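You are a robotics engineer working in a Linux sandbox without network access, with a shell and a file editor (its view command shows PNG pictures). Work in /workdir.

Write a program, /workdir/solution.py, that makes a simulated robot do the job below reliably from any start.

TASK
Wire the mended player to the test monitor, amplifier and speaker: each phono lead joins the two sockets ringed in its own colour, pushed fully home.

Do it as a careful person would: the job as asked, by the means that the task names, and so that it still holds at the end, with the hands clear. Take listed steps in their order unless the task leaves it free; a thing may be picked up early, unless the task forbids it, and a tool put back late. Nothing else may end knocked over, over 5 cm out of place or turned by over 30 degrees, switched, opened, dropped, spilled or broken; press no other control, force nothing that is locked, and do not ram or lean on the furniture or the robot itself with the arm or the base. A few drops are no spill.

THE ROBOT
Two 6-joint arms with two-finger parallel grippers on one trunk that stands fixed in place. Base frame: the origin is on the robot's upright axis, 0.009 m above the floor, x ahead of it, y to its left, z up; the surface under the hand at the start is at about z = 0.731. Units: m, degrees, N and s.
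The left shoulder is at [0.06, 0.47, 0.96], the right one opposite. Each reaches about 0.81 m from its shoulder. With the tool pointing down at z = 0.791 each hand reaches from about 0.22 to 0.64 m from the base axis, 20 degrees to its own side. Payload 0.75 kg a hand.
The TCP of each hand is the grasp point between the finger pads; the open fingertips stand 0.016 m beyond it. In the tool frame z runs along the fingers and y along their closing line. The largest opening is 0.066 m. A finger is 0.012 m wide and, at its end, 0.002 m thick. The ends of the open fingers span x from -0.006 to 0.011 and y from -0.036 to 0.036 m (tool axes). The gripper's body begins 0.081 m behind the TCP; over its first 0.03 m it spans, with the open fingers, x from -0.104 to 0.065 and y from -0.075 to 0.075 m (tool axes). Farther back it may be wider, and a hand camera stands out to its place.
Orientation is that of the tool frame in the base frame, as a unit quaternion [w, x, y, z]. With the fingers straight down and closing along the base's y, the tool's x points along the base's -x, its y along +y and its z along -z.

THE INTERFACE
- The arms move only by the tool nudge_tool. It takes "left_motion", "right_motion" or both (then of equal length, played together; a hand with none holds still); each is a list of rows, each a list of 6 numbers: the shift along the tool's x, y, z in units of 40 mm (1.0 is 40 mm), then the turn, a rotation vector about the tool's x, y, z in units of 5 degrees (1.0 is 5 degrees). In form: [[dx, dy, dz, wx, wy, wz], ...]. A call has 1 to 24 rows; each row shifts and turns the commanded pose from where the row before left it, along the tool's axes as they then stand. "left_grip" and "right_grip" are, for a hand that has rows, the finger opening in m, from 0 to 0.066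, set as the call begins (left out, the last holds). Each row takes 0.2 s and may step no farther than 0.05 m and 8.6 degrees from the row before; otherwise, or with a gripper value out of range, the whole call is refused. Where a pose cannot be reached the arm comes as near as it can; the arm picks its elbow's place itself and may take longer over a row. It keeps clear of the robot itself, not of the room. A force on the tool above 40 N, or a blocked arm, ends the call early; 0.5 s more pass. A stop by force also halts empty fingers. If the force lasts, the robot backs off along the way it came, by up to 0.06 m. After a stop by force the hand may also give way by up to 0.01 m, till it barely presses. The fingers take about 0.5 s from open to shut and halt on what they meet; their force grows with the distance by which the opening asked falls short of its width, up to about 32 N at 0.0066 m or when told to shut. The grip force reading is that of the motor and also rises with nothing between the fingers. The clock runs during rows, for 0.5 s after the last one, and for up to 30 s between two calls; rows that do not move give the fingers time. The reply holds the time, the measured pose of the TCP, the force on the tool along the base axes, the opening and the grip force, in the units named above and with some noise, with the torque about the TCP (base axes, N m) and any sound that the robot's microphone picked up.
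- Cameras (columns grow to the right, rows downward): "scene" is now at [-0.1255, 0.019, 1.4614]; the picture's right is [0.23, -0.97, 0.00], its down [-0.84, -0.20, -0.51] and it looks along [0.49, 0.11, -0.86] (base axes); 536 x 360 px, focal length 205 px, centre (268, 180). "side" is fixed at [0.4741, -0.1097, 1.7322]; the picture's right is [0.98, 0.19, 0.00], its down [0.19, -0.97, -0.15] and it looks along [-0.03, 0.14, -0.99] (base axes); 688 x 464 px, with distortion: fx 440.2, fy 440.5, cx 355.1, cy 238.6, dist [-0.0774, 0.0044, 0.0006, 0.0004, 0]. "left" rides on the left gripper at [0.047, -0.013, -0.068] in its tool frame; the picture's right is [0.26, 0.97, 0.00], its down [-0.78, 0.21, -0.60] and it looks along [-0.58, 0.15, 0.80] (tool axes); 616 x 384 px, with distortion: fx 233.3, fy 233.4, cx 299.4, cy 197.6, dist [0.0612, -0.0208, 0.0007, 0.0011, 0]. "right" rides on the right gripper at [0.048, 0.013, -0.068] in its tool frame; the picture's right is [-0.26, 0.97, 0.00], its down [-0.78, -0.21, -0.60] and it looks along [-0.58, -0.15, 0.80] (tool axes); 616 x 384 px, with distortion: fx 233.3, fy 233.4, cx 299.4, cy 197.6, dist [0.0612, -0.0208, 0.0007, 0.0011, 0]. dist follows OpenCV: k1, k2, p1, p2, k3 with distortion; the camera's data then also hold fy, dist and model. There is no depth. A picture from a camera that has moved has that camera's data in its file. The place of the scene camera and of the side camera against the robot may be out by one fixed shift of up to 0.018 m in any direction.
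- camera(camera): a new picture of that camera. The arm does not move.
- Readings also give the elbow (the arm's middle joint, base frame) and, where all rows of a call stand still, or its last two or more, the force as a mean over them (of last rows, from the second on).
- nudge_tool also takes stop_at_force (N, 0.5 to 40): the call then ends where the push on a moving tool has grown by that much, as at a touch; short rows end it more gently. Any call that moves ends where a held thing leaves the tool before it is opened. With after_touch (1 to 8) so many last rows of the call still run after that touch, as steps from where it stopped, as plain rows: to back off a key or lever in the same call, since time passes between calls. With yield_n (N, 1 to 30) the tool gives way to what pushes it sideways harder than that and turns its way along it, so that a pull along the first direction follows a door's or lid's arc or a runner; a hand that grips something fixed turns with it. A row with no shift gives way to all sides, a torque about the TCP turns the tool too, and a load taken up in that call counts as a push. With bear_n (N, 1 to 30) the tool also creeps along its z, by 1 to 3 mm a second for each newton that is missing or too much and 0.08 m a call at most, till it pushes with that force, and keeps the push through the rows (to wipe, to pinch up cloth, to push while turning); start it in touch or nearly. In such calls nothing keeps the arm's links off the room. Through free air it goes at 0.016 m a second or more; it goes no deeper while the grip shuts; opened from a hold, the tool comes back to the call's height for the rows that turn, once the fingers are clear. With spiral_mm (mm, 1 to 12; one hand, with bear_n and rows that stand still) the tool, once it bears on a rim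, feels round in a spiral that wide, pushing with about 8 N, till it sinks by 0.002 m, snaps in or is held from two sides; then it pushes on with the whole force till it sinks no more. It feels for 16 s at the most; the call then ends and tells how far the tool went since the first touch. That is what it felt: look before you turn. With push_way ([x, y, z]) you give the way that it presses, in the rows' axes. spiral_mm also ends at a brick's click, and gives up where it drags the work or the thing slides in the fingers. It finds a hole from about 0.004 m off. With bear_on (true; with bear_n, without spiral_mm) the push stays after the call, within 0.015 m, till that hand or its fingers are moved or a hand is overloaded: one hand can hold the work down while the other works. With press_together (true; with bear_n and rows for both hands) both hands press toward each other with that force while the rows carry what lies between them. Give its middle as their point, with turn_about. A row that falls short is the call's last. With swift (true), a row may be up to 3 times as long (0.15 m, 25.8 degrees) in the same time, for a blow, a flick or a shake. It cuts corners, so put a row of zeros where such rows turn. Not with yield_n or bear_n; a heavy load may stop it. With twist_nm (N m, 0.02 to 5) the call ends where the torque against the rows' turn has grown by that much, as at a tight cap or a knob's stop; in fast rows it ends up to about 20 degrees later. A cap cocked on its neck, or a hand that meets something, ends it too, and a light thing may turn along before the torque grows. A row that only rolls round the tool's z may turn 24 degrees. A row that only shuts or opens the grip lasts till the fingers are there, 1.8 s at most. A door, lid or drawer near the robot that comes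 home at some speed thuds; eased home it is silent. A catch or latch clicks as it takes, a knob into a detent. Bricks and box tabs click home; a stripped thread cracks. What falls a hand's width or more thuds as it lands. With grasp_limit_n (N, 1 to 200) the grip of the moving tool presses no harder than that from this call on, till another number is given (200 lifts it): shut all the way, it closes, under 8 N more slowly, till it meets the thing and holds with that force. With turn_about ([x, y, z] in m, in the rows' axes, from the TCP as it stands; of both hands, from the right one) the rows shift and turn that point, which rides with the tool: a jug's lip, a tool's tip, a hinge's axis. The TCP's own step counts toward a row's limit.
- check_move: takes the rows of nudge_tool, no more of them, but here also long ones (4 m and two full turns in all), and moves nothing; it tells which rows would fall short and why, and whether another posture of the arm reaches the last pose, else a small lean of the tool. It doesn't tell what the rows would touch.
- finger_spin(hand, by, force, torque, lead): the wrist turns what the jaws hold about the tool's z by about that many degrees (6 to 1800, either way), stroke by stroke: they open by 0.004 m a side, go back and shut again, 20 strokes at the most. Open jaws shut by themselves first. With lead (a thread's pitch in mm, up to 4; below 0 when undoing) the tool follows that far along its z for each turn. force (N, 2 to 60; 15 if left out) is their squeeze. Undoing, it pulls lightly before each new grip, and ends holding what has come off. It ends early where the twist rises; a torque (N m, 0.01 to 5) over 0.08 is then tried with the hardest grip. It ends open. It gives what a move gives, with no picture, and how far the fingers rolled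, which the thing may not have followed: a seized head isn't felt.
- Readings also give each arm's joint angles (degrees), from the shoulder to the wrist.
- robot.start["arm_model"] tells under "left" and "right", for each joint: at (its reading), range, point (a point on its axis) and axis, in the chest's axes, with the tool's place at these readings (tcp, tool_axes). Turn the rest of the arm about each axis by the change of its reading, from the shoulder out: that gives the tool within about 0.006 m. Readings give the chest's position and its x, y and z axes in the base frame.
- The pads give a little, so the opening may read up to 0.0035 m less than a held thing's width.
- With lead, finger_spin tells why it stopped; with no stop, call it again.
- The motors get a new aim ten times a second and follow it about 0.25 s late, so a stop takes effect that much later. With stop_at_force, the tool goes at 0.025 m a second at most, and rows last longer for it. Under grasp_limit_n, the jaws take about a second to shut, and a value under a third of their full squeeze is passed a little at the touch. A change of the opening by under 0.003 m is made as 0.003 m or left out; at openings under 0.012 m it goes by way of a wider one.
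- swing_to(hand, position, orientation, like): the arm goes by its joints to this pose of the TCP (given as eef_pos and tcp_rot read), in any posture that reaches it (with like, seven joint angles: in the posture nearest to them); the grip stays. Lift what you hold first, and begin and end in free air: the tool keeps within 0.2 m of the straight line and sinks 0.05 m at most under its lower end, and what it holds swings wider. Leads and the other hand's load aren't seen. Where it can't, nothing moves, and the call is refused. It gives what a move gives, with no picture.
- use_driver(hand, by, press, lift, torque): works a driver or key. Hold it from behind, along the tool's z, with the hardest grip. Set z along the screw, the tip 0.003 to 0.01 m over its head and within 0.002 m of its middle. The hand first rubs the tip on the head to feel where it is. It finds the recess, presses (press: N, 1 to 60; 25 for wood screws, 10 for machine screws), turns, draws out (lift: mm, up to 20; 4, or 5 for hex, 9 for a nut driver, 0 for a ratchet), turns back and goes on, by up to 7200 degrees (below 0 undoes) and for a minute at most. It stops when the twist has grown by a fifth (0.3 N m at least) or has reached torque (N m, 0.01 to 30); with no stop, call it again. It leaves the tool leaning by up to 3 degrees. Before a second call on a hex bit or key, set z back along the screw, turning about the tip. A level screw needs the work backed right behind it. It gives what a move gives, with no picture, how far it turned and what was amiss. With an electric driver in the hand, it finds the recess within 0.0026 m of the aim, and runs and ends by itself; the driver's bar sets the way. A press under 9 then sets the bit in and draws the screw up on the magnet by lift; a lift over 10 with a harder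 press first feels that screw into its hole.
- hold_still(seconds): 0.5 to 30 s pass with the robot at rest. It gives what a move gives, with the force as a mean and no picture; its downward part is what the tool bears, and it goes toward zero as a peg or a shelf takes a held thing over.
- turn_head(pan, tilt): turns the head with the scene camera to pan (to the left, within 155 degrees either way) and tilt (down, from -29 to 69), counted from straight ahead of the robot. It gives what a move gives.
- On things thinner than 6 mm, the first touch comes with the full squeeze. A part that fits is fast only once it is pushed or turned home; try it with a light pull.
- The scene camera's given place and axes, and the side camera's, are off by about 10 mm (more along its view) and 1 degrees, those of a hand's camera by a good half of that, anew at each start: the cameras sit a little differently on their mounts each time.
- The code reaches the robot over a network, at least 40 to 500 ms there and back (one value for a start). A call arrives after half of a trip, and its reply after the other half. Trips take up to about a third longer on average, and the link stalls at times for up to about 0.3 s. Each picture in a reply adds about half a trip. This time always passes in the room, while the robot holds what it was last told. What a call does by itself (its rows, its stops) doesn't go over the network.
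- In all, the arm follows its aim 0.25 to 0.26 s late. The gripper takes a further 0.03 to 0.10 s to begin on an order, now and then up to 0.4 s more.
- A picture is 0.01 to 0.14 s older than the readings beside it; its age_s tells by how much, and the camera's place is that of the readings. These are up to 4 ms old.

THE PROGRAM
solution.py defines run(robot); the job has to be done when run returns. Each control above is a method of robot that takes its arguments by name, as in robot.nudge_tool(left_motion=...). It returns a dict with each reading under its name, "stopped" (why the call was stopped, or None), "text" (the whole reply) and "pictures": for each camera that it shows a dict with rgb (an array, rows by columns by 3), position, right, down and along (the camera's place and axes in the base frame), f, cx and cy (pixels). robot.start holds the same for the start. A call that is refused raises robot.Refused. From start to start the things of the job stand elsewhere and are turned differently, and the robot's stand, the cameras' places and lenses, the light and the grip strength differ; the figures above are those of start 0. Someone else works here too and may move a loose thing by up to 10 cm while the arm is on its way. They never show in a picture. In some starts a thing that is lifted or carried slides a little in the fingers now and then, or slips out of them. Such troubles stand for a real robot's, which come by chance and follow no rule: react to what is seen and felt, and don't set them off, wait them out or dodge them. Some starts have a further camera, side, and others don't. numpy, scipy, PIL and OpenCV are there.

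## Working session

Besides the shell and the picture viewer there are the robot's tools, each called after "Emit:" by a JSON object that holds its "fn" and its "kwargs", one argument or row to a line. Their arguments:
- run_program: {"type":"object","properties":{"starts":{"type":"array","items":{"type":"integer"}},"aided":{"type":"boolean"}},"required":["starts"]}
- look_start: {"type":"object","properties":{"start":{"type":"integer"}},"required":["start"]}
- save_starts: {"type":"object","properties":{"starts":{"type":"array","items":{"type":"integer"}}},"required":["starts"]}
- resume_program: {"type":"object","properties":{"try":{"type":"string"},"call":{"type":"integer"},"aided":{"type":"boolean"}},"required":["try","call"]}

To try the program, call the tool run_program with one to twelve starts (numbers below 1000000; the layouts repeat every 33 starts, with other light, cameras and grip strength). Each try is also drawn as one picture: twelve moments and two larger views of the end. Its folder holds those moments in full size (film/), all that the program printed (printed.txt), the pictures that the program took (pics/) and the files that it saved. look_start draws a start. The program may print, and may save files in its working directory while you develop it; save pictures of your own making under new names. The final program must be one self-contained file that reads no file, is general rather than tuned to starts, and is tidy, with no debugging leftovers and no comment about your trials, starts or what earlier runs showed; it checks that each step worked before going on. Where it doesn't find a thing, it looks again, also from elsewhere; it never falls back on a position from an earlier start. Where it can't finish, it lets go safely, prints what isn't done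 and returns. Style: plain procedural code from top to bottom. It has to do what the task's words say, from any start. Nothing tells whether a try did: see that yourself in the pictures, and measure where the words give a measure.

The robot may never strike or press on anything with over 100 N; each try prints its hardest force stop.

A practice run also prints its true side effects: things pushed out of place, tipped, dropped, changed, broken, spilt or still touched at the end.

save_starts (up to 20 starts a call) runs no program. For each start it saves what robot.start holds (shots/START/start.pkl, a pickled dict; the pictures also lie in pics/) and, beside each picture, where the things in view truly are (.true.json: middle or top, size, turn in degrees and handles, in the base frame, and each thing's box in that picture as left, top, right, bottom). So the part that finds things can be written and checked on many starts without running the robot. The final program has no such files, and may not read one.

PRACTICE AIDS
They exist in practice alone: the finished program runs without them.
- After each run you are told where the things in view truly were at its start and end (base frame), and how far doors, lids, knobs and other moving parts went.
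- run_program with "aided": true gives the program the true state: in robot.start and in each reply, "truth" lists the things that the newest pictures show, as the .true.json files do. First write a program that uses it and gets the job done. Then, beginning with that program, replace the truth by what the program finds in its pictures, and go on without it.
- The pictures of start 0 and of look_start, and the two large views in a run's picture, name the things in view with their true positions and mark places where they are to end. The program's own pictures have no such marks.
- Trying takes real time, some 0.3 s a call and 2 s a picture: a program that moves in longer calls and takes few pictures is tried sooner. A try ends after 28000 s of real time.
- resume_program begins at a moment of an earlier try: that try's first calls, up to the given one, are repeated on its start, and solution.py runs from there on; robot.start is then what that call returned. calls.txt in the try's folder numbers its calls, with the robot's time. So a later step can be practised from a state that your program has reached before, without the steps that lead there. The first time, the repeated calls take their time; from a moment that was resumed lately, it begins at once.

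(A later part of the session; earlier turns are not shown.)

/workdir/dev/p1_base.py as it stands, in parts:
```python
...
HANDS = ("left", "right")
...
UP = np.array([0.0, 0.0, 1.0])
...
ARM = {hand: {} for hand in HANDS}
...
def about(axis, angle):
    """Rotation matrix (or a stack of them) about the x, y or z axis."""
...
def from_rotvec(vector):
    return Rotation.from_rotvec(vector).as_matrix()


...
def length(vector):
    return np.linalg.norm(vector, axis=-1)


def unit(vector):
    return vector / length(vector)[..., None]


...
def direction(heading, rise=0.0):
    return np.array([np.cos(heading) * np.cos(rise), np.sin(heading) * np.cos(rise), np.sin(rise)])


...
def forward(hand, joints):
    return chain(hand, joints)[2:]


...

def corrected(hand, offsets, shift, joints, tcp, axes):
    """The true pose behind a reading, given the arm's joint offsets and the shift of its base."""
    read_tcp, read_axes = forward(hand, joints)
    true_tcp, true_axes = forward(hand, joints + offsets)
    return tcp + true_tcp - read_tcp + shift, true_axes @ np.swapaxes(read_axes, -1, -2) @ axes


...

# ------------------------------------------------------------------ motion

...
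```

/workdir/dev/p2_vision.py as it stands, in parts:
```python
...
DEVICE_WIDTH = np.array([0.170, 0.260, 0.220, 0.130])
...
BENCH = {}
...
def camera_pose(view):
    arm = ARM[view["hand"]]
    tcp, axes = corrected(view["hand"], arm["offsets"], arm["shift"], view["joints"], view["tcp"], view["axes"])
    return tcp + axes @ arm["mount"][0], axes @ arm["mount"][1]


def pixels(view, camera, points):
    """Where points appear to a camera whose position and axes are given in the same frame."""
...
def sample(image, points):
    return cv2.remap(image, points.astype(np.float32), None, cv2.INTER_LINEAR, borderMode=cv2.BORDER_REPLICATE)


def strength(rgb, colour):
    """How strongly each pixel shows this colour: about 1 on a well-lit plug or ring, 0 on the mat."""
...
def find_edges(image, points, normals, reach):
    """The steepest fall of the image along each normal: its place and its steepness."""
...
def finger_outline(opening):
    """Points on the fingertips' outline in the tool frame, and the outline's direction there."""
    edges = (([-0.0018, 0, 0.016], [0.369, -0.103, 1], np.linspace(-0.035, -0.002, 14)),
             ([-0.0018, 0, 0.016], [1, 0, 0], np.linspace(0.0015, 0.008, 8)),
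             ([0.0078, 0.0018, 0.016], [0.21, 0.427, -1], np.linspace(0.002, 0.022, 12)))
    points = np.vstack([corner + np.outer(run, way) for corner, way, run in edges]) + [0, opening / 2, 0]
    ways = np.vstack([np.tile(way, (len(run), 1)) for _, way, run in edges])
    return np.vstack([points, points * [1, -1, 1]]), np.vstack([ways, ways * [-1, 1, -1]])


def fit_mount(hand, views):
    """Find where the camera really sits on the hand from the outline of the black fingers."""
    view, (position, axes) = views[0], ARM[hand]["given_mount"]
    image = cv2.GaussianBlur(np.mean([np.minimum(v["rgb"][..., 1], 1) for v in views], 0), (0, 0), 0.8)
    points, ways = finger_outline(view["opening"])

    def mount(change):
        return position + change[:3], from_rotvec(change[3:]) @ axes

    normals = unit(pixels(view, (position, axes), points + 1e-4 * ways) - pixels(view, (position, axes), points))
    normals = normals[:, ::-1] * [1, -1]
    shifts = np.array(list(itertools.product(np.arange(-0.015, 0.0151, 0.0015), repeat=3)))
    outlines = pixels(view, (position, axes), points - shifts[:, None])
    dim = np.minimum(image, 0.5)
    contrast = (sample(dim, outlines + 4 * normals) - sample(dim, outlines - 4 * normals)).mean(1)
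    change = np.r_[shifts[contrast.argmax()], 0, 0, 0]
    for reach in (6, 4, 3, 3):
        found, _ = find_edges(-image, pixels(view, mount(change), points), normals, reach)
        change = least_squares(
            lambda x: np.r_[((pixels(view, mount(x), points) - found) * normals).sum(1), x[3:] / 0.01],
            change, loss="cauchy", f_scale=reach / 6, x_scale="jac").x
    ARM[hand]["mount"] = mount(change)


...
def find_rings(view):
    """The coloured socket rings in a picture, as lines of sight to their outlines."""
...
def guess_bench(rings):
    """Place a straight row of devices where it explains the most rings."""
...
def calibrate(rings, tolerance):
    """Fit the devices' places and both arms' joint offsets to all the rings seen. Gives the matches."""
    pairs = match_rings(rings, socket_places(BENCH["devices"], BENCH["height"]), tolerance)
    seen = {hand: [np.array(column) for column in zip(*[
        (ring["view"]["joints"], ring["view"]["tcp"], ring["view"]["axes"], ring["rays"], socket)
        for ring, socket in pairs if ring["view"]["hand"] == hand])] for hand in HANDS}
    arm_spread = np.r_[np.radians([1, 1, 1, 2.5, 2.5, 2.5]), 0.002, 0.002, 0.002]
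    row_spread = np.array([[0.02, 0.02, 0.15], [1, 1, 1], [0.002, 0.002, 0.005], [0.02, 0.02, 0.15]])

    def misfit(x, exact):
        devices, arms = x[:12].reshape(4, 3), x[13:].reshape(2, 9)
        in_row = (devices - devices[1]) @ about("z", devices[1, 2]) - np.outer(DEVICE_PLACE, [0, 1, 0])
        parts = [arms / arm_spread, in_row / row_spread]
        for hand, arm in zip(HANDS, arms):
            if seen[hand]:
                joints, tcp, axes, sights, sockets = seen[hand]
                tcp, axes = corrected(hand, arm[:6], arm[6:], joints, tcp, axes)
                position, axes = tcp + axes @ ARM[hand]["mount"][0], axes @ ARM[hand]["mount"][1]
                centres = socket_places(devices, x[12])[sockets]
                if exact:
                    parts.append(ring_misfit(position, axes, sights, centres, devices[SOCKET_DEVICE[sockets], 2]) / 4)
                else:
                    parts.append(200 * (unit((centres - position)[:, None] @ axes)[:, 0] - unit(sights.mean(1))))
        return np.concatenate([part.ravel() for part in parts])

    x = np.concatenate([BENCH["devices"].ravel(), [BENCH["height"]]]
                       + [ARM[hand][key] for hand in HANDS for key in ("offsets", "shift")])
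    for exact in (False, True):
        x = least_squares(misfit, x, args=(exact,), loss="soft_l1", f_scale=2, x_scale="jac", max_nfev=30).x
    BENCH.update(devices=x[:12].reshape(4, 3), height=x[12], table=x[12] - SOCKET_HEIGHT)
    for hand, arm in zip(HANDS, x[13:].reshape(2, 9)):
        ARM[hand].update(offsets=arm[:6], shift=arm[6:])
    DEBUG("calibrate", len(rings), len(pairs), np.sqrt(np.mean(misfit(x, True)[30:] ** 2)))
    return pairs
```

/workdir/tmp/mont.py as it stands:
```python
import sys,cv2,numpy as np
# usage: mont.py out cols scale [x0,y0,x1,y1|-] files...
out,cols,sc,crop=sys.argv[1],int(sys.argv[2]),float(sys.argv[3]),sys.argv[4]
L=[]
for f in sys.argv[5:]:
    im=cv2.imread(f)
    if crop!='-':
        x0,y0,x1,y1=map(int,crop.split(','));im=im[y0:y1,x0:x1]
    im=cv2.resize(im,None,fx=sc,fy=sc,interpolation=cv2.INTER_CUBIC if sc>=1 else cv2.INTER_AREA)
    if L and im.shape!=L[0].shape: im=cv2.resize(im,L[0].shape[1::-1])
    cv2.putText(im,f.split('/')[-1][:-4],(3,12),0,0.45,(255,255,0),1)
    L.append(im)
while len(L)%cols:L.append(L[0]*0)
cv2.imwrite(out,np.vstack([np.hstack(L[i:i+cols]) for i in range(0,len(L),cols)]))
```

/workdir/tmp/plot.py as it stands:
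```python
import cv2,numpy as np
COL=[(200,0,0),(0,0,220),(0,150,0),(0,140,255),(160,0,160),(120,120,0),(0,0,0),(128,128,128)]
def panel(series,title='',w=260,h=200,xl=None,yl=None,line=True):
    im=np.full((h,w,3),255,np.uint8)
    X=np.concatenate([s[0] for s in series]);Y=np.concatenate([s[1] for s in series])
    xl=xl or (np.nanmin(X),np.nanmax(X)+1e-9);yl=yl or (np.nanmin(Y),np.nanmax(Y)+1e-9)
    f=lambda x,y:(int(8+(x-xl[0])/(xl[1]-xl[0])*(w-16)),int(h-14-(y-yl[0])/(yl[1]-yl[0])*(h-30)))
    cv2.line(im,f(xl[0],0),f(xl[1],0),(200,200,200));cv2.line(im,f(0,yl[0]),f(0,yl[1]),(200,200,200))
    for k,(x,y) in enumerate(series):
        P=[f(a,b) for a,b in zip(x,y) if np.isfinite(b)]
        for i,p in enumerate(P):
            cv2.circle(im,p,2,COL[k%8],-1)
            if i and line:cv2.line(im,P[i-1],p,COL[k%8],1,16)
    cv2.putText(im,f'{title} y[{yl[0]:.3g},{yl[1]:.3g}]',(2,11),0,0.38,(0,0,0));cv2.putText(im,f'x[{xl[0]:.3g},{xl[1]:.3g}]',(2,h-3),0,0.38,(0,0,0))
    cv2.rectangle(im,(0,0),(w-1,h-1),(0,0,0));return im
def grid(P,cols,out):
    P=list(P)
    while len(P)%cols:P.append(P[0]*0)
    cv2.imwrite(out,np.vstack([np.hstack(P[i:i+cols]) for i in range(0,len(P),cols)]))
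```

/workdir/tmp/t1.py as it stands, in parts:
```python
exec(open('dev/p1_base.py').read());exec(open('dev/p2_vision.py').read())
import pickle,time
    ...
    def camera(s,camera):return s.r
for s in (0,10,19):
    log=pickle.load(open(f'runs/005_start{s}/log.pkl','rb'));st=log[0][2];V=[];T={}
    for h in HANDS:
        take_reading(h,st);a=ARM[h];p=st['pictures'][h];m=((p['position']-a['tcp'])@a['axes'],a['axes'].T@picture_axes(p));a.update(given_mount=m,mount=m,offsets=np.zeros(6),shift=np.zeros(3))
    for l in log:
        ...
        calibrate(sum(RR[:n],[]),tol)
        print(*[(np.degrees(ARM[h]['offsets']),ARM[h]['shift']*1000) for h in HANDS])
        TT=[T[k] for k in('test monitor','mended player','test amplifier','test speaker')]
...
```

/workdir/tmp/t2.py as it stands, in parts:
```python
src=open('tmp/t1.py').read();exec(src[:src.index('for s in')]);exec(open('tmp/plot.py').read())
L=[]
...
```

View /workdir/tmp/a.png

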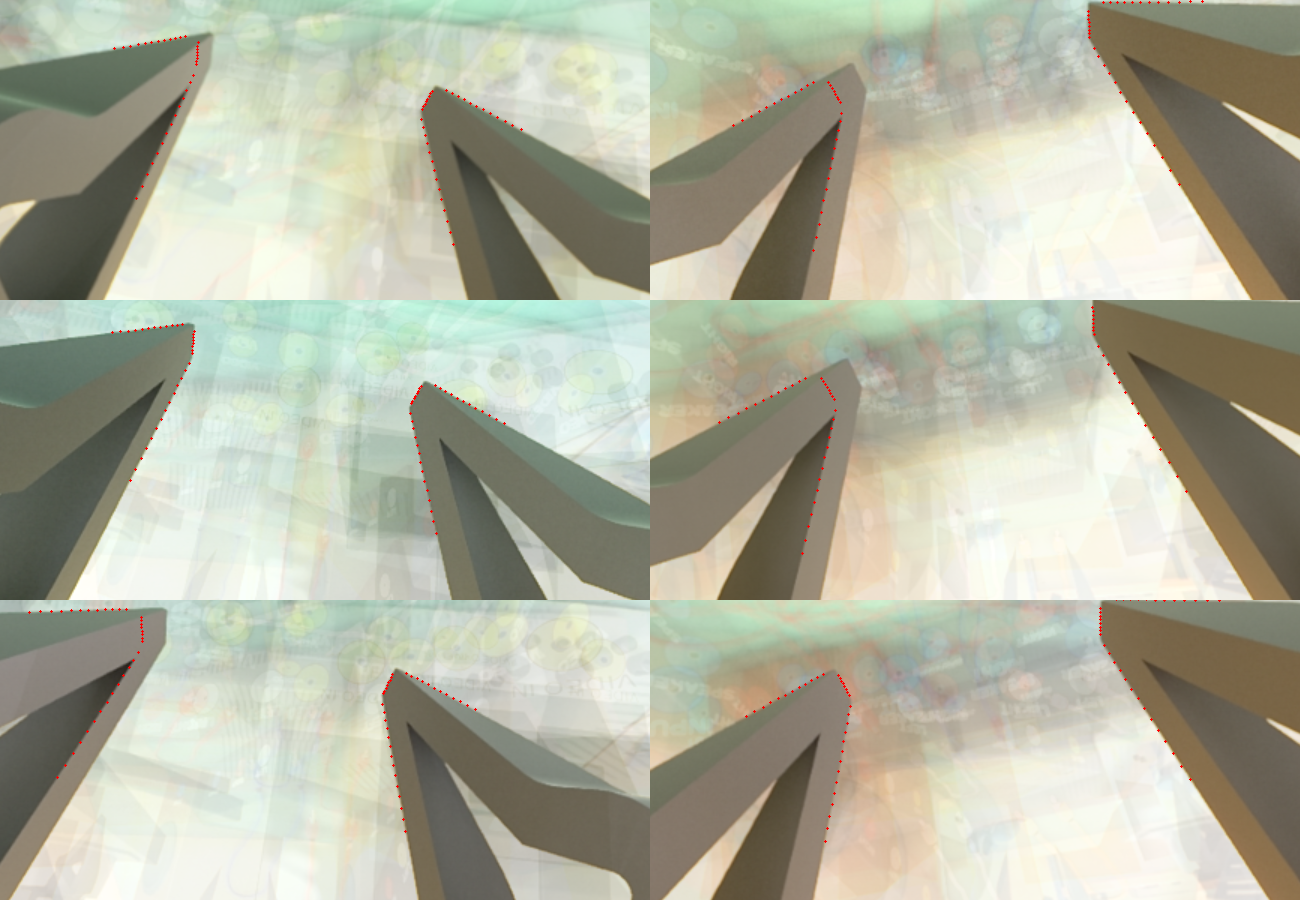

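```bash
cd /workdir && python3 - <<'E'
s=open('dev/p2_vision.py').read()
s=s.replace("""    dim = np.minimum(image, 0.5)
    contrast = (sample(dim, outlines + 4 * normals) - sample(dim, outlines - 4 * normals)).mean(1)
""","""    contrast = (sample(image, outlines + 4 * normals) - sample(image, outlines - 4 * normals)).mean(1)
""")
s=s.replace('corrected(view["hand"], arm["offsets"], arm["shift"], view','corrected(view["hand"], arm["errors"], view')
s=s.replace("0.002, 0.002, 0.002]\n","0.002, 0.002, 0.002, 0.01, 0.01, 0.01, 0.001, 0.001, 0.001]\n").replace("reshape(2, 9)","reshape(2, -1)").replace("corrected(hand, arm[:6], arm[6:], joints","corrected(hand, arm, joints")
s=s.replace("""[BENCH["height"]]]
                       + [ARM[hand][key] for hand in HANDS for key in ("offsets", "shift")])""","""[BENCH["height"]]] + [ARM[hand]["errors"] for hand in HANDS])""").replace('ARM[hand].update(offsets=arm[:6], shift=arm[6:])','ARM[hand]["errors"] = arm').replace('[30:]','[42:]')
open('dev/p2_vision.py','w').write(s)
s=open('dev/p1_base.py').read()
a=s.index('def corrected');b=s.index('# ------------------------------------------------------------------ motion')
s=s[:a]+'''def corrected(hand, errors, joints, tcp, axes):
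    """The true pose behind a reading. The errors are six joint offsets, then the base's shift
    and the gripper's turn and shift."""
    read_tcp, read_axes = forward(hand, joints)
    true_tcp, true_axes = forward(hand, joints + errors[:6])
    axes = true_axes @ np.swapaxes(read_axes, -1, -2) @ axes @ from_rotvec(errors[9:12])
    return tcp + true_tcp - read_tcp + errors[6:9] + axes @ errors[12:], axes


def tool_pose(hand):
    arm = ARM[hand]
    return corrected(hand, arm["errors"], arm["joints"], arm["tcp"], arm["axes"])


def true_joints(hand):
    return ARM[hand]["joints"] + ARM[hand]["errors"][:6]


'''+s[b:]
open('dev/p1_base.py','w').write(s)
s=open('tmp/t1.py').read()
s=s.replace('offsets=np.zeros(6),shift=np.zeros(3)','errors=np.zeros(15)').replace("(np.degrees(ARM[h]['offsets']),ARM[h]['shift']*1000)","ARM[h]['errors']*np.repeat([57.3,57.3,1000,57.3,1000],3)")
open('tmp/t1.py','w').write(s)
E
python3 tmp/t1.py | sed 's/array//g;s/[()]//g;s/  */ /g'
```

```text
4 [ 4.91 -7.64 -7.07] [-0.5 0.2 0.06] 8 [ 5.21 -6.85 -7.11] [-0.19 0.04 0.34] 22 [ 5.04 -6.98 -7.09] [-0.3 0.16 0.35] 
4 [-0.57 -5.43 -9.77] [-0.01 0.38 0.24] 8 [ 4.15 -6.3 18.17] [-0. 0.27 -0.05] 22 [-0.29 -5.72 -9.37] [-0.07 0.15 0.11] 
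1.213798999786377 [3, 5, 5, 5, 5, 4, 5, 3, 4, 2, 3, 3, 3, 4, 3, 2, 4, 4, 1, 2, 2, 2, 1, 2, 1, 2, 4, 5, 3, 3, 5, 4, 2, 3]
calibrate 27 27 0.23119499091271836
[-0.22 -0.26 -0.01 2.63 0.27 0.13 -0.06 0.04 0.09 0.05 -0.14 0.01 0.15 0.01 -0.04] [-0.05 -0.25 -0.11 2.11 -2.13 2.53 0.06 -0.04 -0.09 -0.03 -0.01 0.12 0.28 -0.04 -0.16]
 [ 7.52 6.03 -0.93] [4.97 4.41 0.92] [6.92 4.64 0.95] [24.19 9.75 12.92] 0.0002931789646720695 1.9753146171569824
calibrate 54 54 0.2556128807127151
[-0.28 -0.24 -0.06 2.64 0.31 0.1 -0.12 -0.56 -0.3 0.17 0.03 0.02 0.06 0.5 -0.34] [-0.2 -0.44 0.09 2.07 -2.2 2.4 0.12 0.56 0.3 -0.01 0.43 0.1 0.46 -0.49 -0.91]
 [5.44 4.6 0.52] [3.88 3.46 0.97] [6.1 3.46 0.98] [9.08 4.66 1.39] 0.00014972599925311414 2.3608574867248535
calibrate 109 108 0.2965030422202978
[-0.2 -0.27 0.15 2.61 0.28 0.05 -0.08 0.01 0.08 0.24 0.02 -0.01 0.06 0.14 -0.6 ] [-0. -0.42 0.03 2.08 -2.21 2.45 0.08 -0.01 -0.08 0.04 0.21 0.08 0.78 -0.1 -0.01]
 [4.47 6.49 0.86] [3.38 5.27 1.04] [6.11 5.11 1.08] [8.68 6.53 0.26] -0.0003635054223657397 2.7535581588745117
4 [ 3.31 -2.77 -5.02] [-0.18 -0.26 -0.32] 8 [ 3.06 -2.72 -5.07] [-0.18 -0.07 -0.27] 22 [ 3.14 -2.75 -4.99] [-0.22 -0.12 -0.27] 
4 [-1.88 -4.9 -6.22] [ 0.66 -0.26 -0.33] 8 [-1.47 -5.49 -6.03] [ 0.45 -0.59 -0.55] 22 [-1.54 -5.17 -5.8 ] [ 0.58 -0.55 -0.46] 
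1.1416232585906982 [2, 3, 4, 7, 4, 6, 5, 3, 2, 1, 2, 2, 1, 2, 3, 3, 3, 5, 1, 2, 3, 3, 2, 3, 2, 3, 5, 4, 2, 3, 3, 5, 4, 2]
calibrate 26 26 0.25049363254141227
[ 1.31 0.26 0.1 -1.09 3.58 1.87 0.49 0.23 -0.16 -0.06 -0.2 0.09 0.07 0.04 0.17] [ 1.04 -0.12 0.68 1.01 -3.2 -0.07 -0.49 -0.23 0.16 -0.06 -0.07 -0.01 0.11 -0.06 -0.15]
 [-6.79 8.26 2.66] [-4.49 8.35 1.53] [0.93 8.29 1.62] [ 5.84 7.54 -0.02] -0.005340835375514108 1.9114019870758057
calibrate 44 42 0.37045351629023177
[ 1.42 0.46 -0.19 -1.01 3.71 1.96 0.49 0.51 0.05 0.16 -0.01 0.1 1.68 0.51 -0.98] [ 0.93 0.31 -0.03 0.99 -3.05 -0.26 -0.49 -0.51 -0.05 -0.03 0.65 -0.02 0.93 -2.06 -3.05]
 [-7.9 8.63 3.62] [-4.88 8.4 1.75] [1.01 7.93 1.74] [6.64 5.99 0.04] -0.005314223627776893 2.1830947399139404
calibrate 105 101 0.48047609287710874
[ 1.39 0.56 -0.11 -1. 3.66 1.79 0.53 1.87 -0.26 0.17 -0.19 0.09 1.33 0.64 0.32] [ 1.16 0.49 -0.06 0.98 -3.08 -0.13 -0.53 -1.87 0.26 -0.06 0.15 -0.03 1.01 -0.06 -0.1 ]
 [-7.73 10.42 3.25] [-4.41 10.59 1.79] [ 1.45 10.46 1.75] [7.31 9.25 0.53] -0.007028728374463 2.595229387283325
4 [ 2.64 5.59 -9.69] [-0.02 0.07 -0.58] 8 [ 2.45 5.68 -9.53] [-0.07 0.15 -0.49] 22 [ 2.15 5.56 -9.6 ] [-0.15 0.37 -0.48] 
4 [-3.92 -5.11 2.26] [-0.28 -0.33 0.42] 8 [-3.6 -5.91 2.44] [-0.62 -0.55 0.12] 22 [-3.9 -5.16 2.44] [-0.25 -0.36 0.35] 
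1.149827003479004 [2, 3, 4, 4, 5, 5, 4, 5, 3, 2, 1, 2, 4, 4, 2, 2, 3, 4, 1, 2, 1, 2, 1, 2, 2, 2, 3, 5, 1, 1, 5, 4, 3, 2]
calibrate 23 23 0.2534215030316699
[0.24 0.02 0.33 0.5 2.1 4.54 0.11 0.1 0.27 0.18 0.06 0.17 0.15 0.01 0.16] [ 0.25 -0.15 0.14 0.68 0.31 -0.2 -0.11 -0.1 -0.27 -0.14 -0.15 -0.02 0.09 -0.04 -0.16]
 [-5.05 2.19 1.9 ] [-5.95 2.61 0.14] [-3.9 2.65 0.22] [0.02 2.42 2.61] -0.0031866205983464013 1.793363094329834
calibrate 48 47 0.33226577603855145
[ 0.38 0.14 0.08 0.52 2.15 4.58 0.15 0.48 1.33 0.09 0.34 0.17 0.97 0.78 -0.72] [ 0.31 -0.12 -0.2 0.65 0.41 -0.34 -0.15 -0.48 -1.33 -0.11 -0.12 -0.03 0.09 -0.24 -0.33]
 [-5.91 3.84 2.99] [-5.65 4.12 0.32] [-2.87 4.19 0.37] [0.47 4.47 0.26] -0.0019757590024114258 2.0733511447906494
calibrate 96 94 0.3545500937276023
[0.23 0.34 0.3 0.48 2.03 4.29 0.14 0.64 2.77 0.21 0.32 0.15 0.58 0.03 0.45] [ 0.4 -0.21 -0.06 0.63 0.39 -0.27 -0.14 -0.64 -2.77 -0.05 -0.12 -0.02 1.14 -0.44 0.04]
 [-7.32 3.34 3.21] [-7.15 3.71 0.34] [-4.28 3.83 0.34] [-0.64 4.07 0.38] -0.00437218532788175 2.3958652019500732
```

```bash
cd /workdir && ls runs/005_start19/pics/*.png | sed 's/.*\///' | head -40 | tr '\n' ' '; python3 tmp/mont.py tmp/a.png 2 1.1 0,0,616,260 runs/005_start19/pics/{043_left,044_right,053_left,054_right}.png runs/005_start10/pics/{043_left,054_right}.png
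```

```text
000_left.png 000_right.png 000_scene.png 000_side.png 003_left.png 004_right.png 008_left.png 009_right.png 013_left.png 014_right.png 018_left.png 019_right.png 025_left.png 026_right.png 031_left.png 033_right.png 037_left.png 038_right.png 042_left.png 043_right.png 047_left.png 048_right.png 052_left.png 053_right.png 057_left.png 058_right.png 061_left.png 062_right.png 066_left.png 067_right.png 071_left.png 072_right.png 076_left.png 077_right.png 080_left.png 082_right.png 085_left.png 086_right.png 089_left.png 090_right.png [ WARN:0@0.007] global loadsave.cpp:275 findDecoder imread_('runs/005_start19/pics/043_left.png'): can't open/read file: check file path/integrity
Traceback (most recent call last):
  File "/workdir/tmp/mont.py", line 8, in <module>
    x0,y0,x1,y1=map(int,crop.split(','));im=im[y0:y1,x0:x1]
                                            ~~^^^^^^^^^^^^^
TypeError: 'NoneType' object is not subscriptable
```

View /workdir/tmp/a.png

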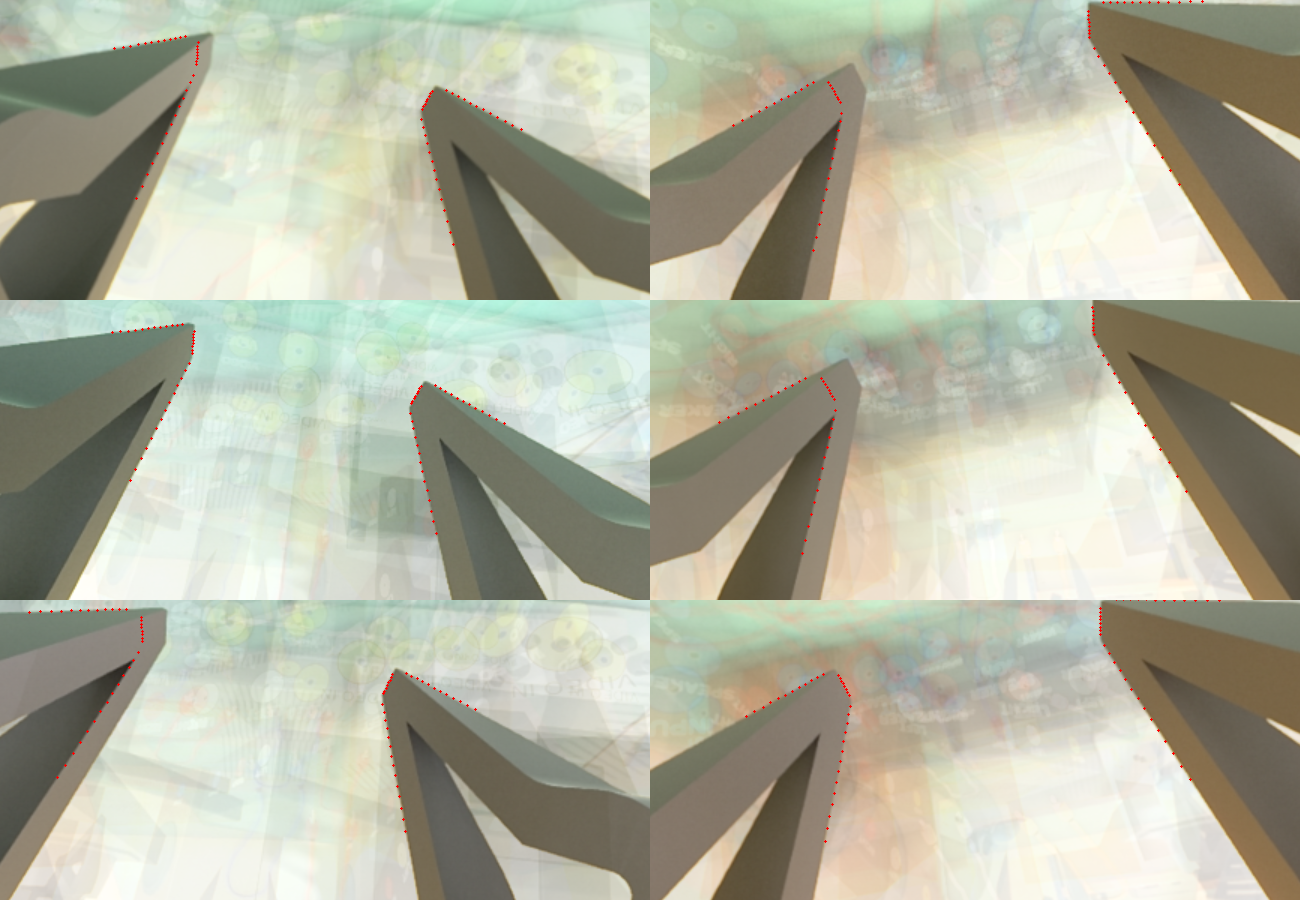

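```bash
cd /workdir && python3 tmp/mont.py tmp/a.png 2 1.1 0,0,616,260 runs/005_start19/pics/{047_left,048_right,052_left,053_right,057_left,058_right}.png
```

```text
(no output)
```

View /workdir/tmp/a.png

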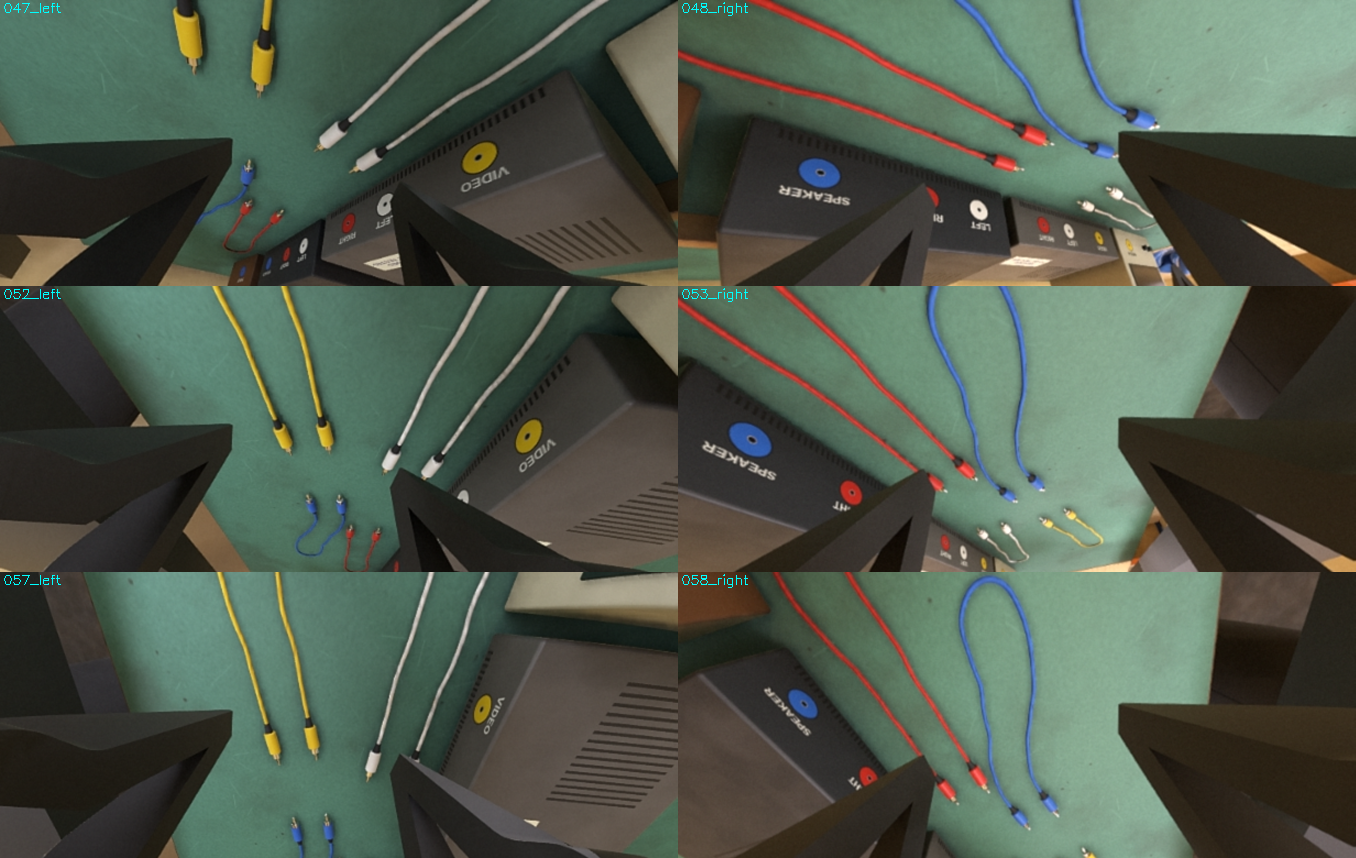

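```bash
cd /workdir && python3 - <<'E'
s=open('dev/p2_vision.py').read()
s=s.replace(", 0.01, 0.01, 0.01, 0.001, 0.001, 0.001]",", 0.01, 0.01, 0.01]").replace('[42:]','[36:]').replace("-0.0018, 0, 0.016","-0.001, 0, 0.016").replace("[0.0078, 0.0018","[0.0086, 0.0018")
s=s.replace("shifts[contrast.argmax()]","shifts[np.argmax(contrast - 100 * length(shifts) ** 2)]")
open('dev/p2_vision.py','w').write(s)
s=open('dev/p1_base.py').read()
s=s.replace(" + axes @ errors[12:]","").replace('''"""The true pose behind a reading. The errors are six joint offsets, then the base's shift
    and the gripper's turn and shift."""''','''"""The true pose behind a reading, given six joint offsets, the base's shift and the gripper's turn."""''')
open('dev/p1_base.py','w').write(s)
s=open('tmp/t1.py').read()
s=s.replace('np.zeros(15)','np.zeros(12)').replace("57.3,1000],3)","57.3],3)")
open('tmp/t1.py','w').write(s)
E
cat > dev/p3_plugs.py <<'E'


# --------------------------------------------------------------- the plugs

# A plug is given by the middle of its coloured barrel and the axis along which its pin points.
BARREL_RADIUS, BARREL_HALF, NECK_RADIUS, PIN_TIP = 0.0062, 0.011, 0.0045, 0.029


def finger_points(opening):
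    """Corners of the two fingers in the tool frame."""
    corners = np.array([[-0.001, 0, 0.016], [0.009, 0, 0.016], [-0.001, 0.002, 0.016], [0.009, 0.002, 0.016],
                        [-0.013, 0.004, -0.015], [0.016, 0, -0.015], [0.016, 0.016, -0.015],
                        [-0.025, 0.006, -0.05], [-0.025, 0.025, -0.05], [0.028, 0.002, -0.05], [0.028, 0.03, -0.05]])
    return (corners + [0, opening / 2, 0]) * np.array([[[1, 1, 1]], [[1, -1, 1]]])


def visible(view):
    """1 where a picture shows something other than the hand's own fingers."""
    if "visible" not in view:
        mask = np.zeros(view["rgb"].shape[:2], np.uint8)
        mask[3:-3, 3:-3] = 1
        for finger in pixels(view, ARM[view["hand"]]["mount"], finger_points(view["opening"])):
            cv2.fillConvexPoly(mask, cv2.convexHull(np.int32(finger.round())), 0)
        view["visible"] = cv2.erode(mask, np.ones((3, 3)))
    return view["visible"]


def colour_image(view, colour):
    if colour not in view:
        view[colour] = strength(view["rgb"], colour)
    return view[colour]


def barrel_outline(eye, centre, axis):
    """Points round the barrel's colour as seen from the eye, and the outline's direction there."""
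    ahead = (eye - centre) @ axis
    outward = eye - centre - ahead * axis
    frame = np.array([unit(outward), np.cross(axis, unit(outward)), axis])
    limb = np.arccos(min(BARREL_RADIUS / length(outward), 0.9))
    points, ways = [], []
    for end in (1, -1):
        for run in np.linspace(-0.8, 0.8, 9):
            points.append([BARREL_RADIUS * np.cos(limb), end * BARREL_RADIUS * np.sin(limb), run * BARREL_HALF])
            ways.append([0, 0, -end])
        radius = NECK_RADIUS if end * ahead > BARREL_HALF else BARREL_RADIUS
        for angle in limb * np.linspace(-0.7, 0.7, 7):
            points.append([radius * np.cos(angle), radius * np.sin(angle), end * BARREL_HALF])
            ways.append([-end * np.sin(angle), end * np.cos(angle), 0])
    return centre + points @ frame, ways @ frame


def fit_plug(shots, colour, centre, axis, spread, reaches=(0.003, 0.002, 0.001)):
    """Fit a barrel to its edges in (view, camera) pairs. Gives centre, axis and the share that fits.

    The spread tells how far it may shift ahead, to the left and up, and swing to the left and up."""
    frame = plug_frame(axis)

    def plug(x):
        return centre + x[:3] @ frame, unit(np.r_[1, x[3:]] @ frame)

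    def misfit(x):
        return np.concatenate([
            ((pixels(view, camera, barrel_outline(camera[0], *plug(x))[0]) - found) * normals).sum(1)[usable]
            for (view, camera), (found, normals, usable) in zip(shots, edges)] + [0.5 * x / spread])

    x = np.zeros(5)
    for reach in reaches:
        edges, in_sight = [], 0
        for view, camera in shots:
            points, ways = barrel_outline(camera[0], *plug(x))
            outline = pixels(view, camera, points)
            normals = unit(pixels(view, camera, points + 1e-4 * ways) - outline)[:, ::-1] * [1, -1]
            image = colour_image(view, colour)
            clear = sample(visible(view), outline + np.multiply.outer([0, 2], normals)).min(0) > 0
            level = max(np.percentile(sample(image, (outline - 2 * normals)[None]), 75), 0.1)
            found, steepness = find_edges(np.clip(image, -level, level), outline, normals,
                                          max(round(reach * view["lens"][0, 0] / length(centre - camera[0])), 3))
            edges.append((found, normals, clear & (steepness > 0.12 * level)))
            in_sight += max(clear.sum(), 20)
        x = least_squares(misfit, x, loss="soft_l1", f_scale=0.5, x_scale="jac", max_nfev=8).x
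    return *plug(x), np.sum(abs(misfit(x)[:-5]) < 0.9) / in_sight


def plug_frame(axis):
    """Rows: ahead, left and up for a plug with this axis."""
    left = unit(np.cross(UP, axis))
    return np.array([axis, left, np.cross(axis, left)])


def gap_to_devices(points):
    """Level distance from the devices, which count as reaching back without end."""
    gaps = []
    for (x, y, yaw), width in zip(BENCH["devices"], DEVICE_WIDTH):
        local = (points - [x, y, 0]) @ about("z", yaw)
        gaps.append(np.hypot(np.maximum(-local[..., 0], 0), np.maximum(abs(local[..., 1]) - width / 2 - 0.02, 0)))
    return np.min(gaps, 0)


def mat_grid(height):
    """Points 2 mm apart over the free part of the bench, at this height above it."""
    x, y = np.mgrid[0.1:0.66:0.002, -0.6:0.6:0.002]
    return np.stack([x, y, 0 * x + BENCH["table"] + height], -1)


def find_plugs(view, colours):
    """The plugs of these colours that lie on the bench in this picture."""
    camera, grid = camera_pose(view), mat_grid(BARREL_RADIUS)
    spots = pixels(view, camera, grid)
    in_sight = sample(visible(view), spots) * (gap_to_devices(grid) > 0.004) * (unit(grid - camera[0])[..., 2] < -0.35)
    brightness = np.minimum(view["rgb"].max(2), 1)
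    frames = np.array([plug_frame(direction(heading)) for heading in np.radians(np.arange(0, 360, 6))])
    probes = np.array([[0.007, 0, 0], [-0.007, 0, 0], [0, 0.01, 0], [0, -0.01, 0], [-0.015, 0, 0.003], [-0.018, 0, 0.002]])
    plugs = []
    for colour in colours:
        image = colour_image(view, colour)
        thick = cv2.GaussianBlur(cv2.erode(sample(image, spots) * in_sight, np.ones((3, 3))).clip(0, 0.4), (0, 0), 2.5)
        for spot in grid[(thick > 0.05) & (thick == cv2.dilate(thick, np.ones((7, 7))))]:
            probed = pixels(view, camera, spot + probes @ frames)
            scores = sample(image, probed[:, :4]).clip(0, 0.3) @ [1, 1, -1, -1] - sample(brightness, probed[:, 4:]).sum(1)
            centre, axis, share = fit_plug([(view, camera)], colour, spot, frames[scores.argmax(), 0],
                                           np.array([0.01, 0.01, 0.0002, 0.5, 0.005]))
            probed = pixels(view, camera, centre + probes @ plug_frame(axis))[None]
            dark = sample(brightness, probed)[0]
            if share > 0.5 and sample(visible(view), probed).all():
                plugs.append(dict(colour=colour, centre=centre, axis=axis, share=share, dark=dark[4:].mean() / dark[:2].mean(),
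                                  range=length(centre - camera[0])))
    return plugs
E
cat > tmp/t3.py <<'E'
src=open('tmp/t1.py').read();exec(src[:src.index('for s in')]);exec(open('tmp/plot.py').read());exec(open('dev/p3_plugs.py').read())
L=[]
for s in (0,10,19):
    exec('if 1:\n'+src[src.index('    log='):src.index('    t=time')])
    for h in HANDS:fit_mount(h,[v for v in V[:22] if v['hand']==h])
    RR=[find_rings(v) for v in V];guess_bench(sum(RR[:6],[]));calibrate(sum(RR[:6],[]),.08);calibrate(sum(RR,[]),.03)
    t=time.time();P=[dict(p,v=i) for i,v in enumerate(V) for p in find_plugs(v,('yellow','white','red','blue'))];print(time.time()-t)
    C=[]
    for p in sorted(P,key=lambda p:-p['share']):
        for c in C:
            if c[0]['colour']==p['colour'] and length(c[0]['centre']-p['centre'])<0.02:c.append(p);break
        else:C.append([p])
    for c in C:
        X=np.array([p['centre'] for p in c]);A=np.array([p['axis'] for p in c]);m=unit(np.median(A,0))
        print(c[0]['colour'],np.median(X,0)*1000,' '.join('%.0f/%.0f/%d/%d'%(length(p['centre']-np.median(X,0))*1000,np.degrees(np.arccos(min(1,p['axis']@m))),p['share']*100,p['dark']*100) for p in c))
    for p in sorted(P,key=lambda p:p['range'])[:16]:
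        v=V[p['v']];cam=camera_pose(v);c=pixels(v,cam,p['centre']).round()
        im=cv2.resize(np.uint8(np.clip(cv2.getRectSubPix(v['rgb'],(51,51),tuple(c))[:,:,::-1]*120,0,255)),None,fx=3,fy=3,interpolation=cv2.INTER_CUBIC)
        for q in pixels(v,cam,barrel_outline(cam[0],p['centre'],p['axis'])[0]):cv2.circle(im,tuple(np.round((q-c+25)*3+1).astype(int)),1,(255,0,255),-1)
        L.append(im)
grid(L,8,'tmp/a.png')
E
python3 tmp/t3.py
```

```text
calibrate 27 27 0.22860605441857795
calibrate 109 108 0.3056858697671671
19.715575218200684
white [459.44  75.55 736.66] 2/1/100/46 6/4/93/45 5/4/93/56 4/2/87/40 4/10/87/110 3/3/81/35 2/1/81/28 3/1/81/83 1/1/81/29 1/1/80/27 0/1/78/31 1/1/78/29 1/0/78/33 2/1/71/95 6/1/68/33 2/2/68/29 8/1/68/26 3/10/65/100 1/1/65/99 3/1/65/30 0/0/56/26
yellow [333.31 127.21 736.66] 1/0/100/46 1/2/90/92 1/1/81/40 0/0/81/42 0/0/81/43 5/142/71/96 0/0/68/43
blue [376.42 -32.95 736.61] 0/2/100/62 6/3/93/88 1/3/93/75 0/1/93/54 0/1/93/56 3/3/90/66 4/2/90/99 2/1/81/75 2/0/75/76
blue [336.36 -15.65 736.62] 2/0/96/91 3/3/93/75 1/3/93/55 2/1/90/99 0/0/90/78 1/0/87/59
red [434.97 -92.27 736.64] 6/3/96/96 2/3/96/81 4/4/93/66 1/1/93/59 2/0/93/59 2/3/93/76 0/1/90/50 1/1/90/47 1/0/87/49 1/2/81/41 4/29/59/84
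red [ 475.93 -110.23  736.65] 7/6/96/89 4/4/96/72 3/4/96/71 3/0/93/63 1/0/90/55 1/0/87/53 1/1/87/58 1/0/87/39 1/1/84/47 1/0/84/47 1/4/84/51 2/4/81/41 1/0/81/45 0/0/81/48 1/0/81/51 0/0/78/47 2/2/75/50
yellow [292.42 145.1  736.67] 3/4/96/92 0/4/93/86 0/0/84/47 0/1/81/46 1/0/78/43 1/0/78/47
white [503.64  67.25 736.65] 3/0/93/65 3/1/90/47 2/3/84/23 1/2/81/28 0/0/78/30 0/0/78/35 2/0/78/42 4/12/78/108 4/1/78/84 0/1/78/35 2/6/75/49 2/4/75/42 4/6/75/44 1/167/75/57 3/15/71/101 2/1/62/40 1/1/62/39
white [ 422.75 -121.61  736.6 ] 2/0/84/129 2/0/68/114
white [458.99 139.62 736.6 ] 1/179/81/109 18/4/78/101 9/6/75/105 10/0/75/103 2/9/59/101
white [ 464.17 -138.31  736.61] 0/0/81/128
white [326.98 215.43 736.59] 0/0/78/100 0/0/71/100
white [435.48 226.21 736.6 ] 0/0/78/100
white [482.82 222.68 736.6 ] 1/89/78/100 1/89/78/100
white [444.29 193.01 736.6 ] 9/2/78/102 3/0/75/102 0/1/75/100
white [343.73 259.39 736.59] 8/7/75/100 8/7/68/103
white [453.02 167.14 736.6 ] 7/6/75/100 7/6/65/99
white [ 429.66 -203.07  736.6 ] 5/178/75/92 7/0/75/99 0/1/71/95
white [483.43 256.81 736.6 ] 3/8/75/99 3/8/53/90
white [ 404.03 -157.    736.6 ] 8/173/71/96 4/1/71/96 0/0/71/95
white [440.81 -78.02 736.6 ] 1/4/71/93 1/4/56/93
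white [327.97 113.22 736.6 ] 0/0/71/97
white [335.67 238.87 736.59] 0/0/71/102
white [414.48 301.87 736.61] 0/0/71/99
white [356.71 287.92 736.6 ] 0/0/71/100
white [374.13 222.94 736.6 ] 2/11/71/100 2/11/56/100
white [430.87 250.21 736.61] 0/0/71/100
white [ 358.41 -249.98  736.61] 0/0/68/97
white [ 368.34 -226.28  736.6 ] 0/0/68/98
white [ 442.   -178.71  736.6 ] 0/0/68/100
white [350.28 165.83 736.59] 0/0/68/98
white [392.91 257.73 736.59] 0/0/62/101
white [480.73 -95.14 736.6 ] 0/6/59/96 0/6/56/94
white [301.78 172.85 736.6 ] 3/13/59/116 3/13/56/107
white [385.16 -16.62 736.59] 0/0/56/98
white [404.44 280.36 736.6 ] 0/0/56/102
white [401.22 348.1  736.59] 0/0/56/108
red [185.25 331.66 736.62] 0/0/53/37
calibrate 26 26 0.24998432471330082
calibrate 105 101 0.48907134972674815
11.21964406967163
blue [372.59 -95.6  732.84] 3/0/100/56 3/0/93/59 1/0/93/43 1/0/93/44 0/0/93/48 5/2/90/96 6/1/90/98 1/0/87/46 11/174/81/94
red [469.97 -90.85 732.86] 6/4/96/45 6/0/96/100 4/0/96/97 2/3/93/51 4/1/93/96 4/1/93/96 1/1/93/38 2/2/90/39 1/1/90/32 1/1/84/39 2/2/84/37 1/1/75/45 2/1/75/54 0/0/62/43 2/0/62/44 11/27/62/110 1/0/62/44 2/0/62/46 2/1/59/47
blue [327.17 -95.52 732.83] 6/1/96/96 3/0/93/65 0/0/93/45 1/0/87/49 19/28/65/97
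red [425.85 -99.67 732.85] 1/2/93/59 6/3/93/52 4/1/93/100 5/0/93/93 2/1/87/42 0/0/87/39 3/1/84/46 0/0/84/36 0/0/84/42 0/1/71/42 2/0/71/50 12/152/68/99 3/1/64/42
white [462.91 119.96 732.86] 3/2/93/57 3/2/93/34 5/4/90/41 1/1/90/33 1/0/87/31 2/1/87/36 1/0/84/30 11/34/81/100 1/0/78/35 2/0/78/35 5/14/78/104 1/0/78/28 4/1/75/39 2/1/68/30 5/0/68/30 2/0/62/32 3/5/53/100
white [418.79 124.44 732.85] 7/3/93/41 4/0/93/38 1/1/90/36 2/1/90/36 2/0/84/34 1/0/84/30 1/1/81/32 1/1/78/33 11/25/71/100 2/4/68/100 2/1/65/31 2/1/62/100 9/163/56/79 0/14/53/103
yellow [382.02 205.02 732.88] 1/0/87/39 2/0/81/37 0/0/81/41 0/0/78/43 9/148/78/94 6/167/71/80 0/0/68/43 5/167/62/83 1/0/62/38
yellow [337.16 203.87 732.88] 1/0/84/41 2/1/78/46 0/0/75/46 0/0/68/44 0/0/65/44 10/150/62/95 9/150/56/96
white [445.17 346.95 732.8 ] 1/0/81/104 1/0/78/104
white [ 447.8  -218.98  732.81] 0/10/78/84 9/0/65/101 6/164/65/104 0/0/65/111
white [430.41 235.44 732.81] 0/0/78/99
white [433.11 307.92 732.81] 1/0/78/100 1/0/75/100
white [339.55 191.   732.8 ] 0/0/78/91
white [466.6  187.71 732.81] 1/0/75/101 1/0/75/100
white [472.9  250.41 732.81] 0/0/75/100 4/7/71/103 2/171/71/100
white [431.67 265.98 732.81] 6/1/75/100 6/1/71/100
white [ 477.65 -141.27  732.8 ] 0/0/71/100
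white [424.56 211.67 732.81] 0/0/71/100
blue [ 373.16 -150.83  732.81] 0/0/71/102
white [420.84 -92.74 732.81] 3/22/68/103 3/22/59/101
white [ 432.29 -144.48  732.8 ] 0/0/68/100
white [466.07 -84.56 732.81] 4/25/68/105 4/25/56/104
white [203.07 297.13 732.82] 0/0/68/87
white [424.34 181.4  732.8 ] 2/0/68/100 0/1/65/102 6/14/53/85
white [333.01 371.74 732.82] 0/0/68/100
white [473.82 277.54 732.81] 0/0/68/100
white [465.6  158.17 732.81] 0/2/65/86 0/2/59/84
white [380.64 193.2  732.8 ] 1/2/65/99 1/0/59/98 0/1/56/97
yellow [192.33 338.8  732.81] 0/0/62/32
white [331.52 397.89 732.81] 3/0/62/100 3/0/56/101
white [194.52 -89.21 732.78] 0/0/59/57
white [485.36 334.01 732.8 ] 0/0/56/91 1/3/56/89 9/18/53/86
red [182.12 344.85 732.84] 0/0/56/98
white [510.24 410.35 732.81] 0/0/56/99
white [380.78 419.38 732.81] 0/0/53/99
calibrate 23 23 0.2528021686615994
calibrate 96 94 0.3615290787533655
21.29842209815979
white [487.09 104.79 732.08] 6/2/100/38 6/2/100/40 2/2/100/33 3/1/96/43 2/1/93/25 3/3/90/38 1/2/87/27 1/1/87/23 7/1/87/32 1/1/81/26 0/1/78/28 0/0/75/27 1/0/71/33 9/48/71/82 2/2/62/37 1/0/62/32 3/15/59/88 2/8/59/94 4/16/59/76
white [442.73 103.8  732.06] 3/3/96/50 4/0/96/34 5/2/96/50 2/1/90/33 1/0/87/30 4/16/84/104 1/0/84/30 1/1/84/28 0/0/75/27 1/0/72/31 3/4/71/96 1/1/68/26 3/17/65/102 2/166/65/61 0/0/65/26 2/167/62/63
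blue [412.3   -8.51 732.03] 5/1/96/76 2/2/96/60 2/0/96/57 2/1/96/58 5/3/96/80 4/2/93/79 0/0/93/43 0/1/93/42 0/1/93/42 3/3/87/52 1/0/87/42 9/147/59/120 9/148/59/100
red [488.43 -79.21 732.07] 2/3/96/39 6/4/93/100 4/2/93/94 4/3/93/95 0/2/93/40 3/3/90/69 3/4/87/58 1/0/84/40 4/3/78/52 1/1/78/47 5/1/71/56 2/1/68/52 1/0/65/45 0/1/62/45 0/0/62/43 1/0/62/50
blue [369.85 -24.63 732.02] 3/1/96/62 3/1/96/78 4/1/95/65 2/1/93/46 4/0/93/75 2/0/93/47 3/1/93/76 7/150/68/82
red [444.73 -87.92 732.05] 4/2/93/53 4/1/93/94 3/3/90/63 5/1/90/97 2/1/87/40 1/1/84/51 2/2/84/44 1/0/84/41 0/1/82/48 1/0/81/42 1/1/75/42 11/150/71/95
yellow [367.55 118.66 732.06] 5/4/93/100 3/2/90/97 3/2/81/43 0/0/78/44 1/0/78/44 1/1/78/43 1/0/68/46 3/145/59/89 3/144/58/89
yellow [324.28 103.61 732.04] 3/73/81/102 1/76/78/46 3/76/75/46 4/72/71/46 1/74/59/92 2/71/59/95
white [315.96 136.51 732.  ] 1/1/81/100 1/1/65/116
blue [ 370.39 -127.42  732.01] 10/3/78/100 10/3/75/101
white [436.22 272.95 732.01] 10/88/78/101 10/88/75/100
blue [426.08 -80.27 732.01] 0/0/75/89 9/9/56/91 2/0/53/93
white [ 464.66 -212.72  732.01] 0/0/75/93
white [434.23 286.01 732.01] 0/0/75/102 0/0/71/102
white [437.89 167.95 732.01] 0/0/75/100 0/0/75/100
white [374.43 101.65 731.99] 3/0/71/98 0/0/59/101 0/1/53/103
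white [ 578.76 -443.61  732.02] 0/0/71/104
white [314.34 266.6  732.01] 4/8/71/100 4/8/53/99
white [323.   235.28 732.01] 3/83/71/100 11/84/68/100 3/89/65/99 8/91/65/100
white [480.41 272.82 732.01] 0/1/71/100 0/3/71/100 1/0/71/100
red [148.27 321.48 732.02] 0/0/71/64
yellow [150.37 323.34 732.02] 0/0/68/59
white [346.32 179.83 732.01] 1/1/68/99 1/1/68/100
white [440.54 137.18 732.  ] 0/0/68/106
white [484.43 -71.7  732.  ] 4/32/65/97 4/32/59/102
white [331.63  91.37 732.  ] 0/2/65/95 0/2/53/98
white [267.27 258.87 732.01] 9/4/65/100 9/4/62/100
blue [ 407.18 -181.51  732.01] 0/0/65/99
blue [ 418.75 -147.88  732.01] 0/0/63/100
white [487.37 -53.56 732.01] 0/0/62/102
white [436.56 -73.19 731.99] 1/2/62/119 1/2/59/100
white [484.87 149.59 732.  ] 9/9/62/102 9/9/56/100
white [280.58 330.37 731.99] 0/0/62/125
white [296.94 182.95 732.  ] 10/3/62/100 10/3/56/99
white [406.59   5.65 731.99] 0/0/59/106
white [147.15 354.22 732.02] 0/0/59/64
white [258.29 288.44 732.  ] 0/0/59/100
white [363.64  -7.06 731.99] 0/83/59/100 0/81/56/100 2/102/53/104 0/87/53/110
white [303.71 306.88 732.01] 1/1/56/96 1/1/56/92
white [ 159.21 -451.88  732.02] 0/0/54/137
```

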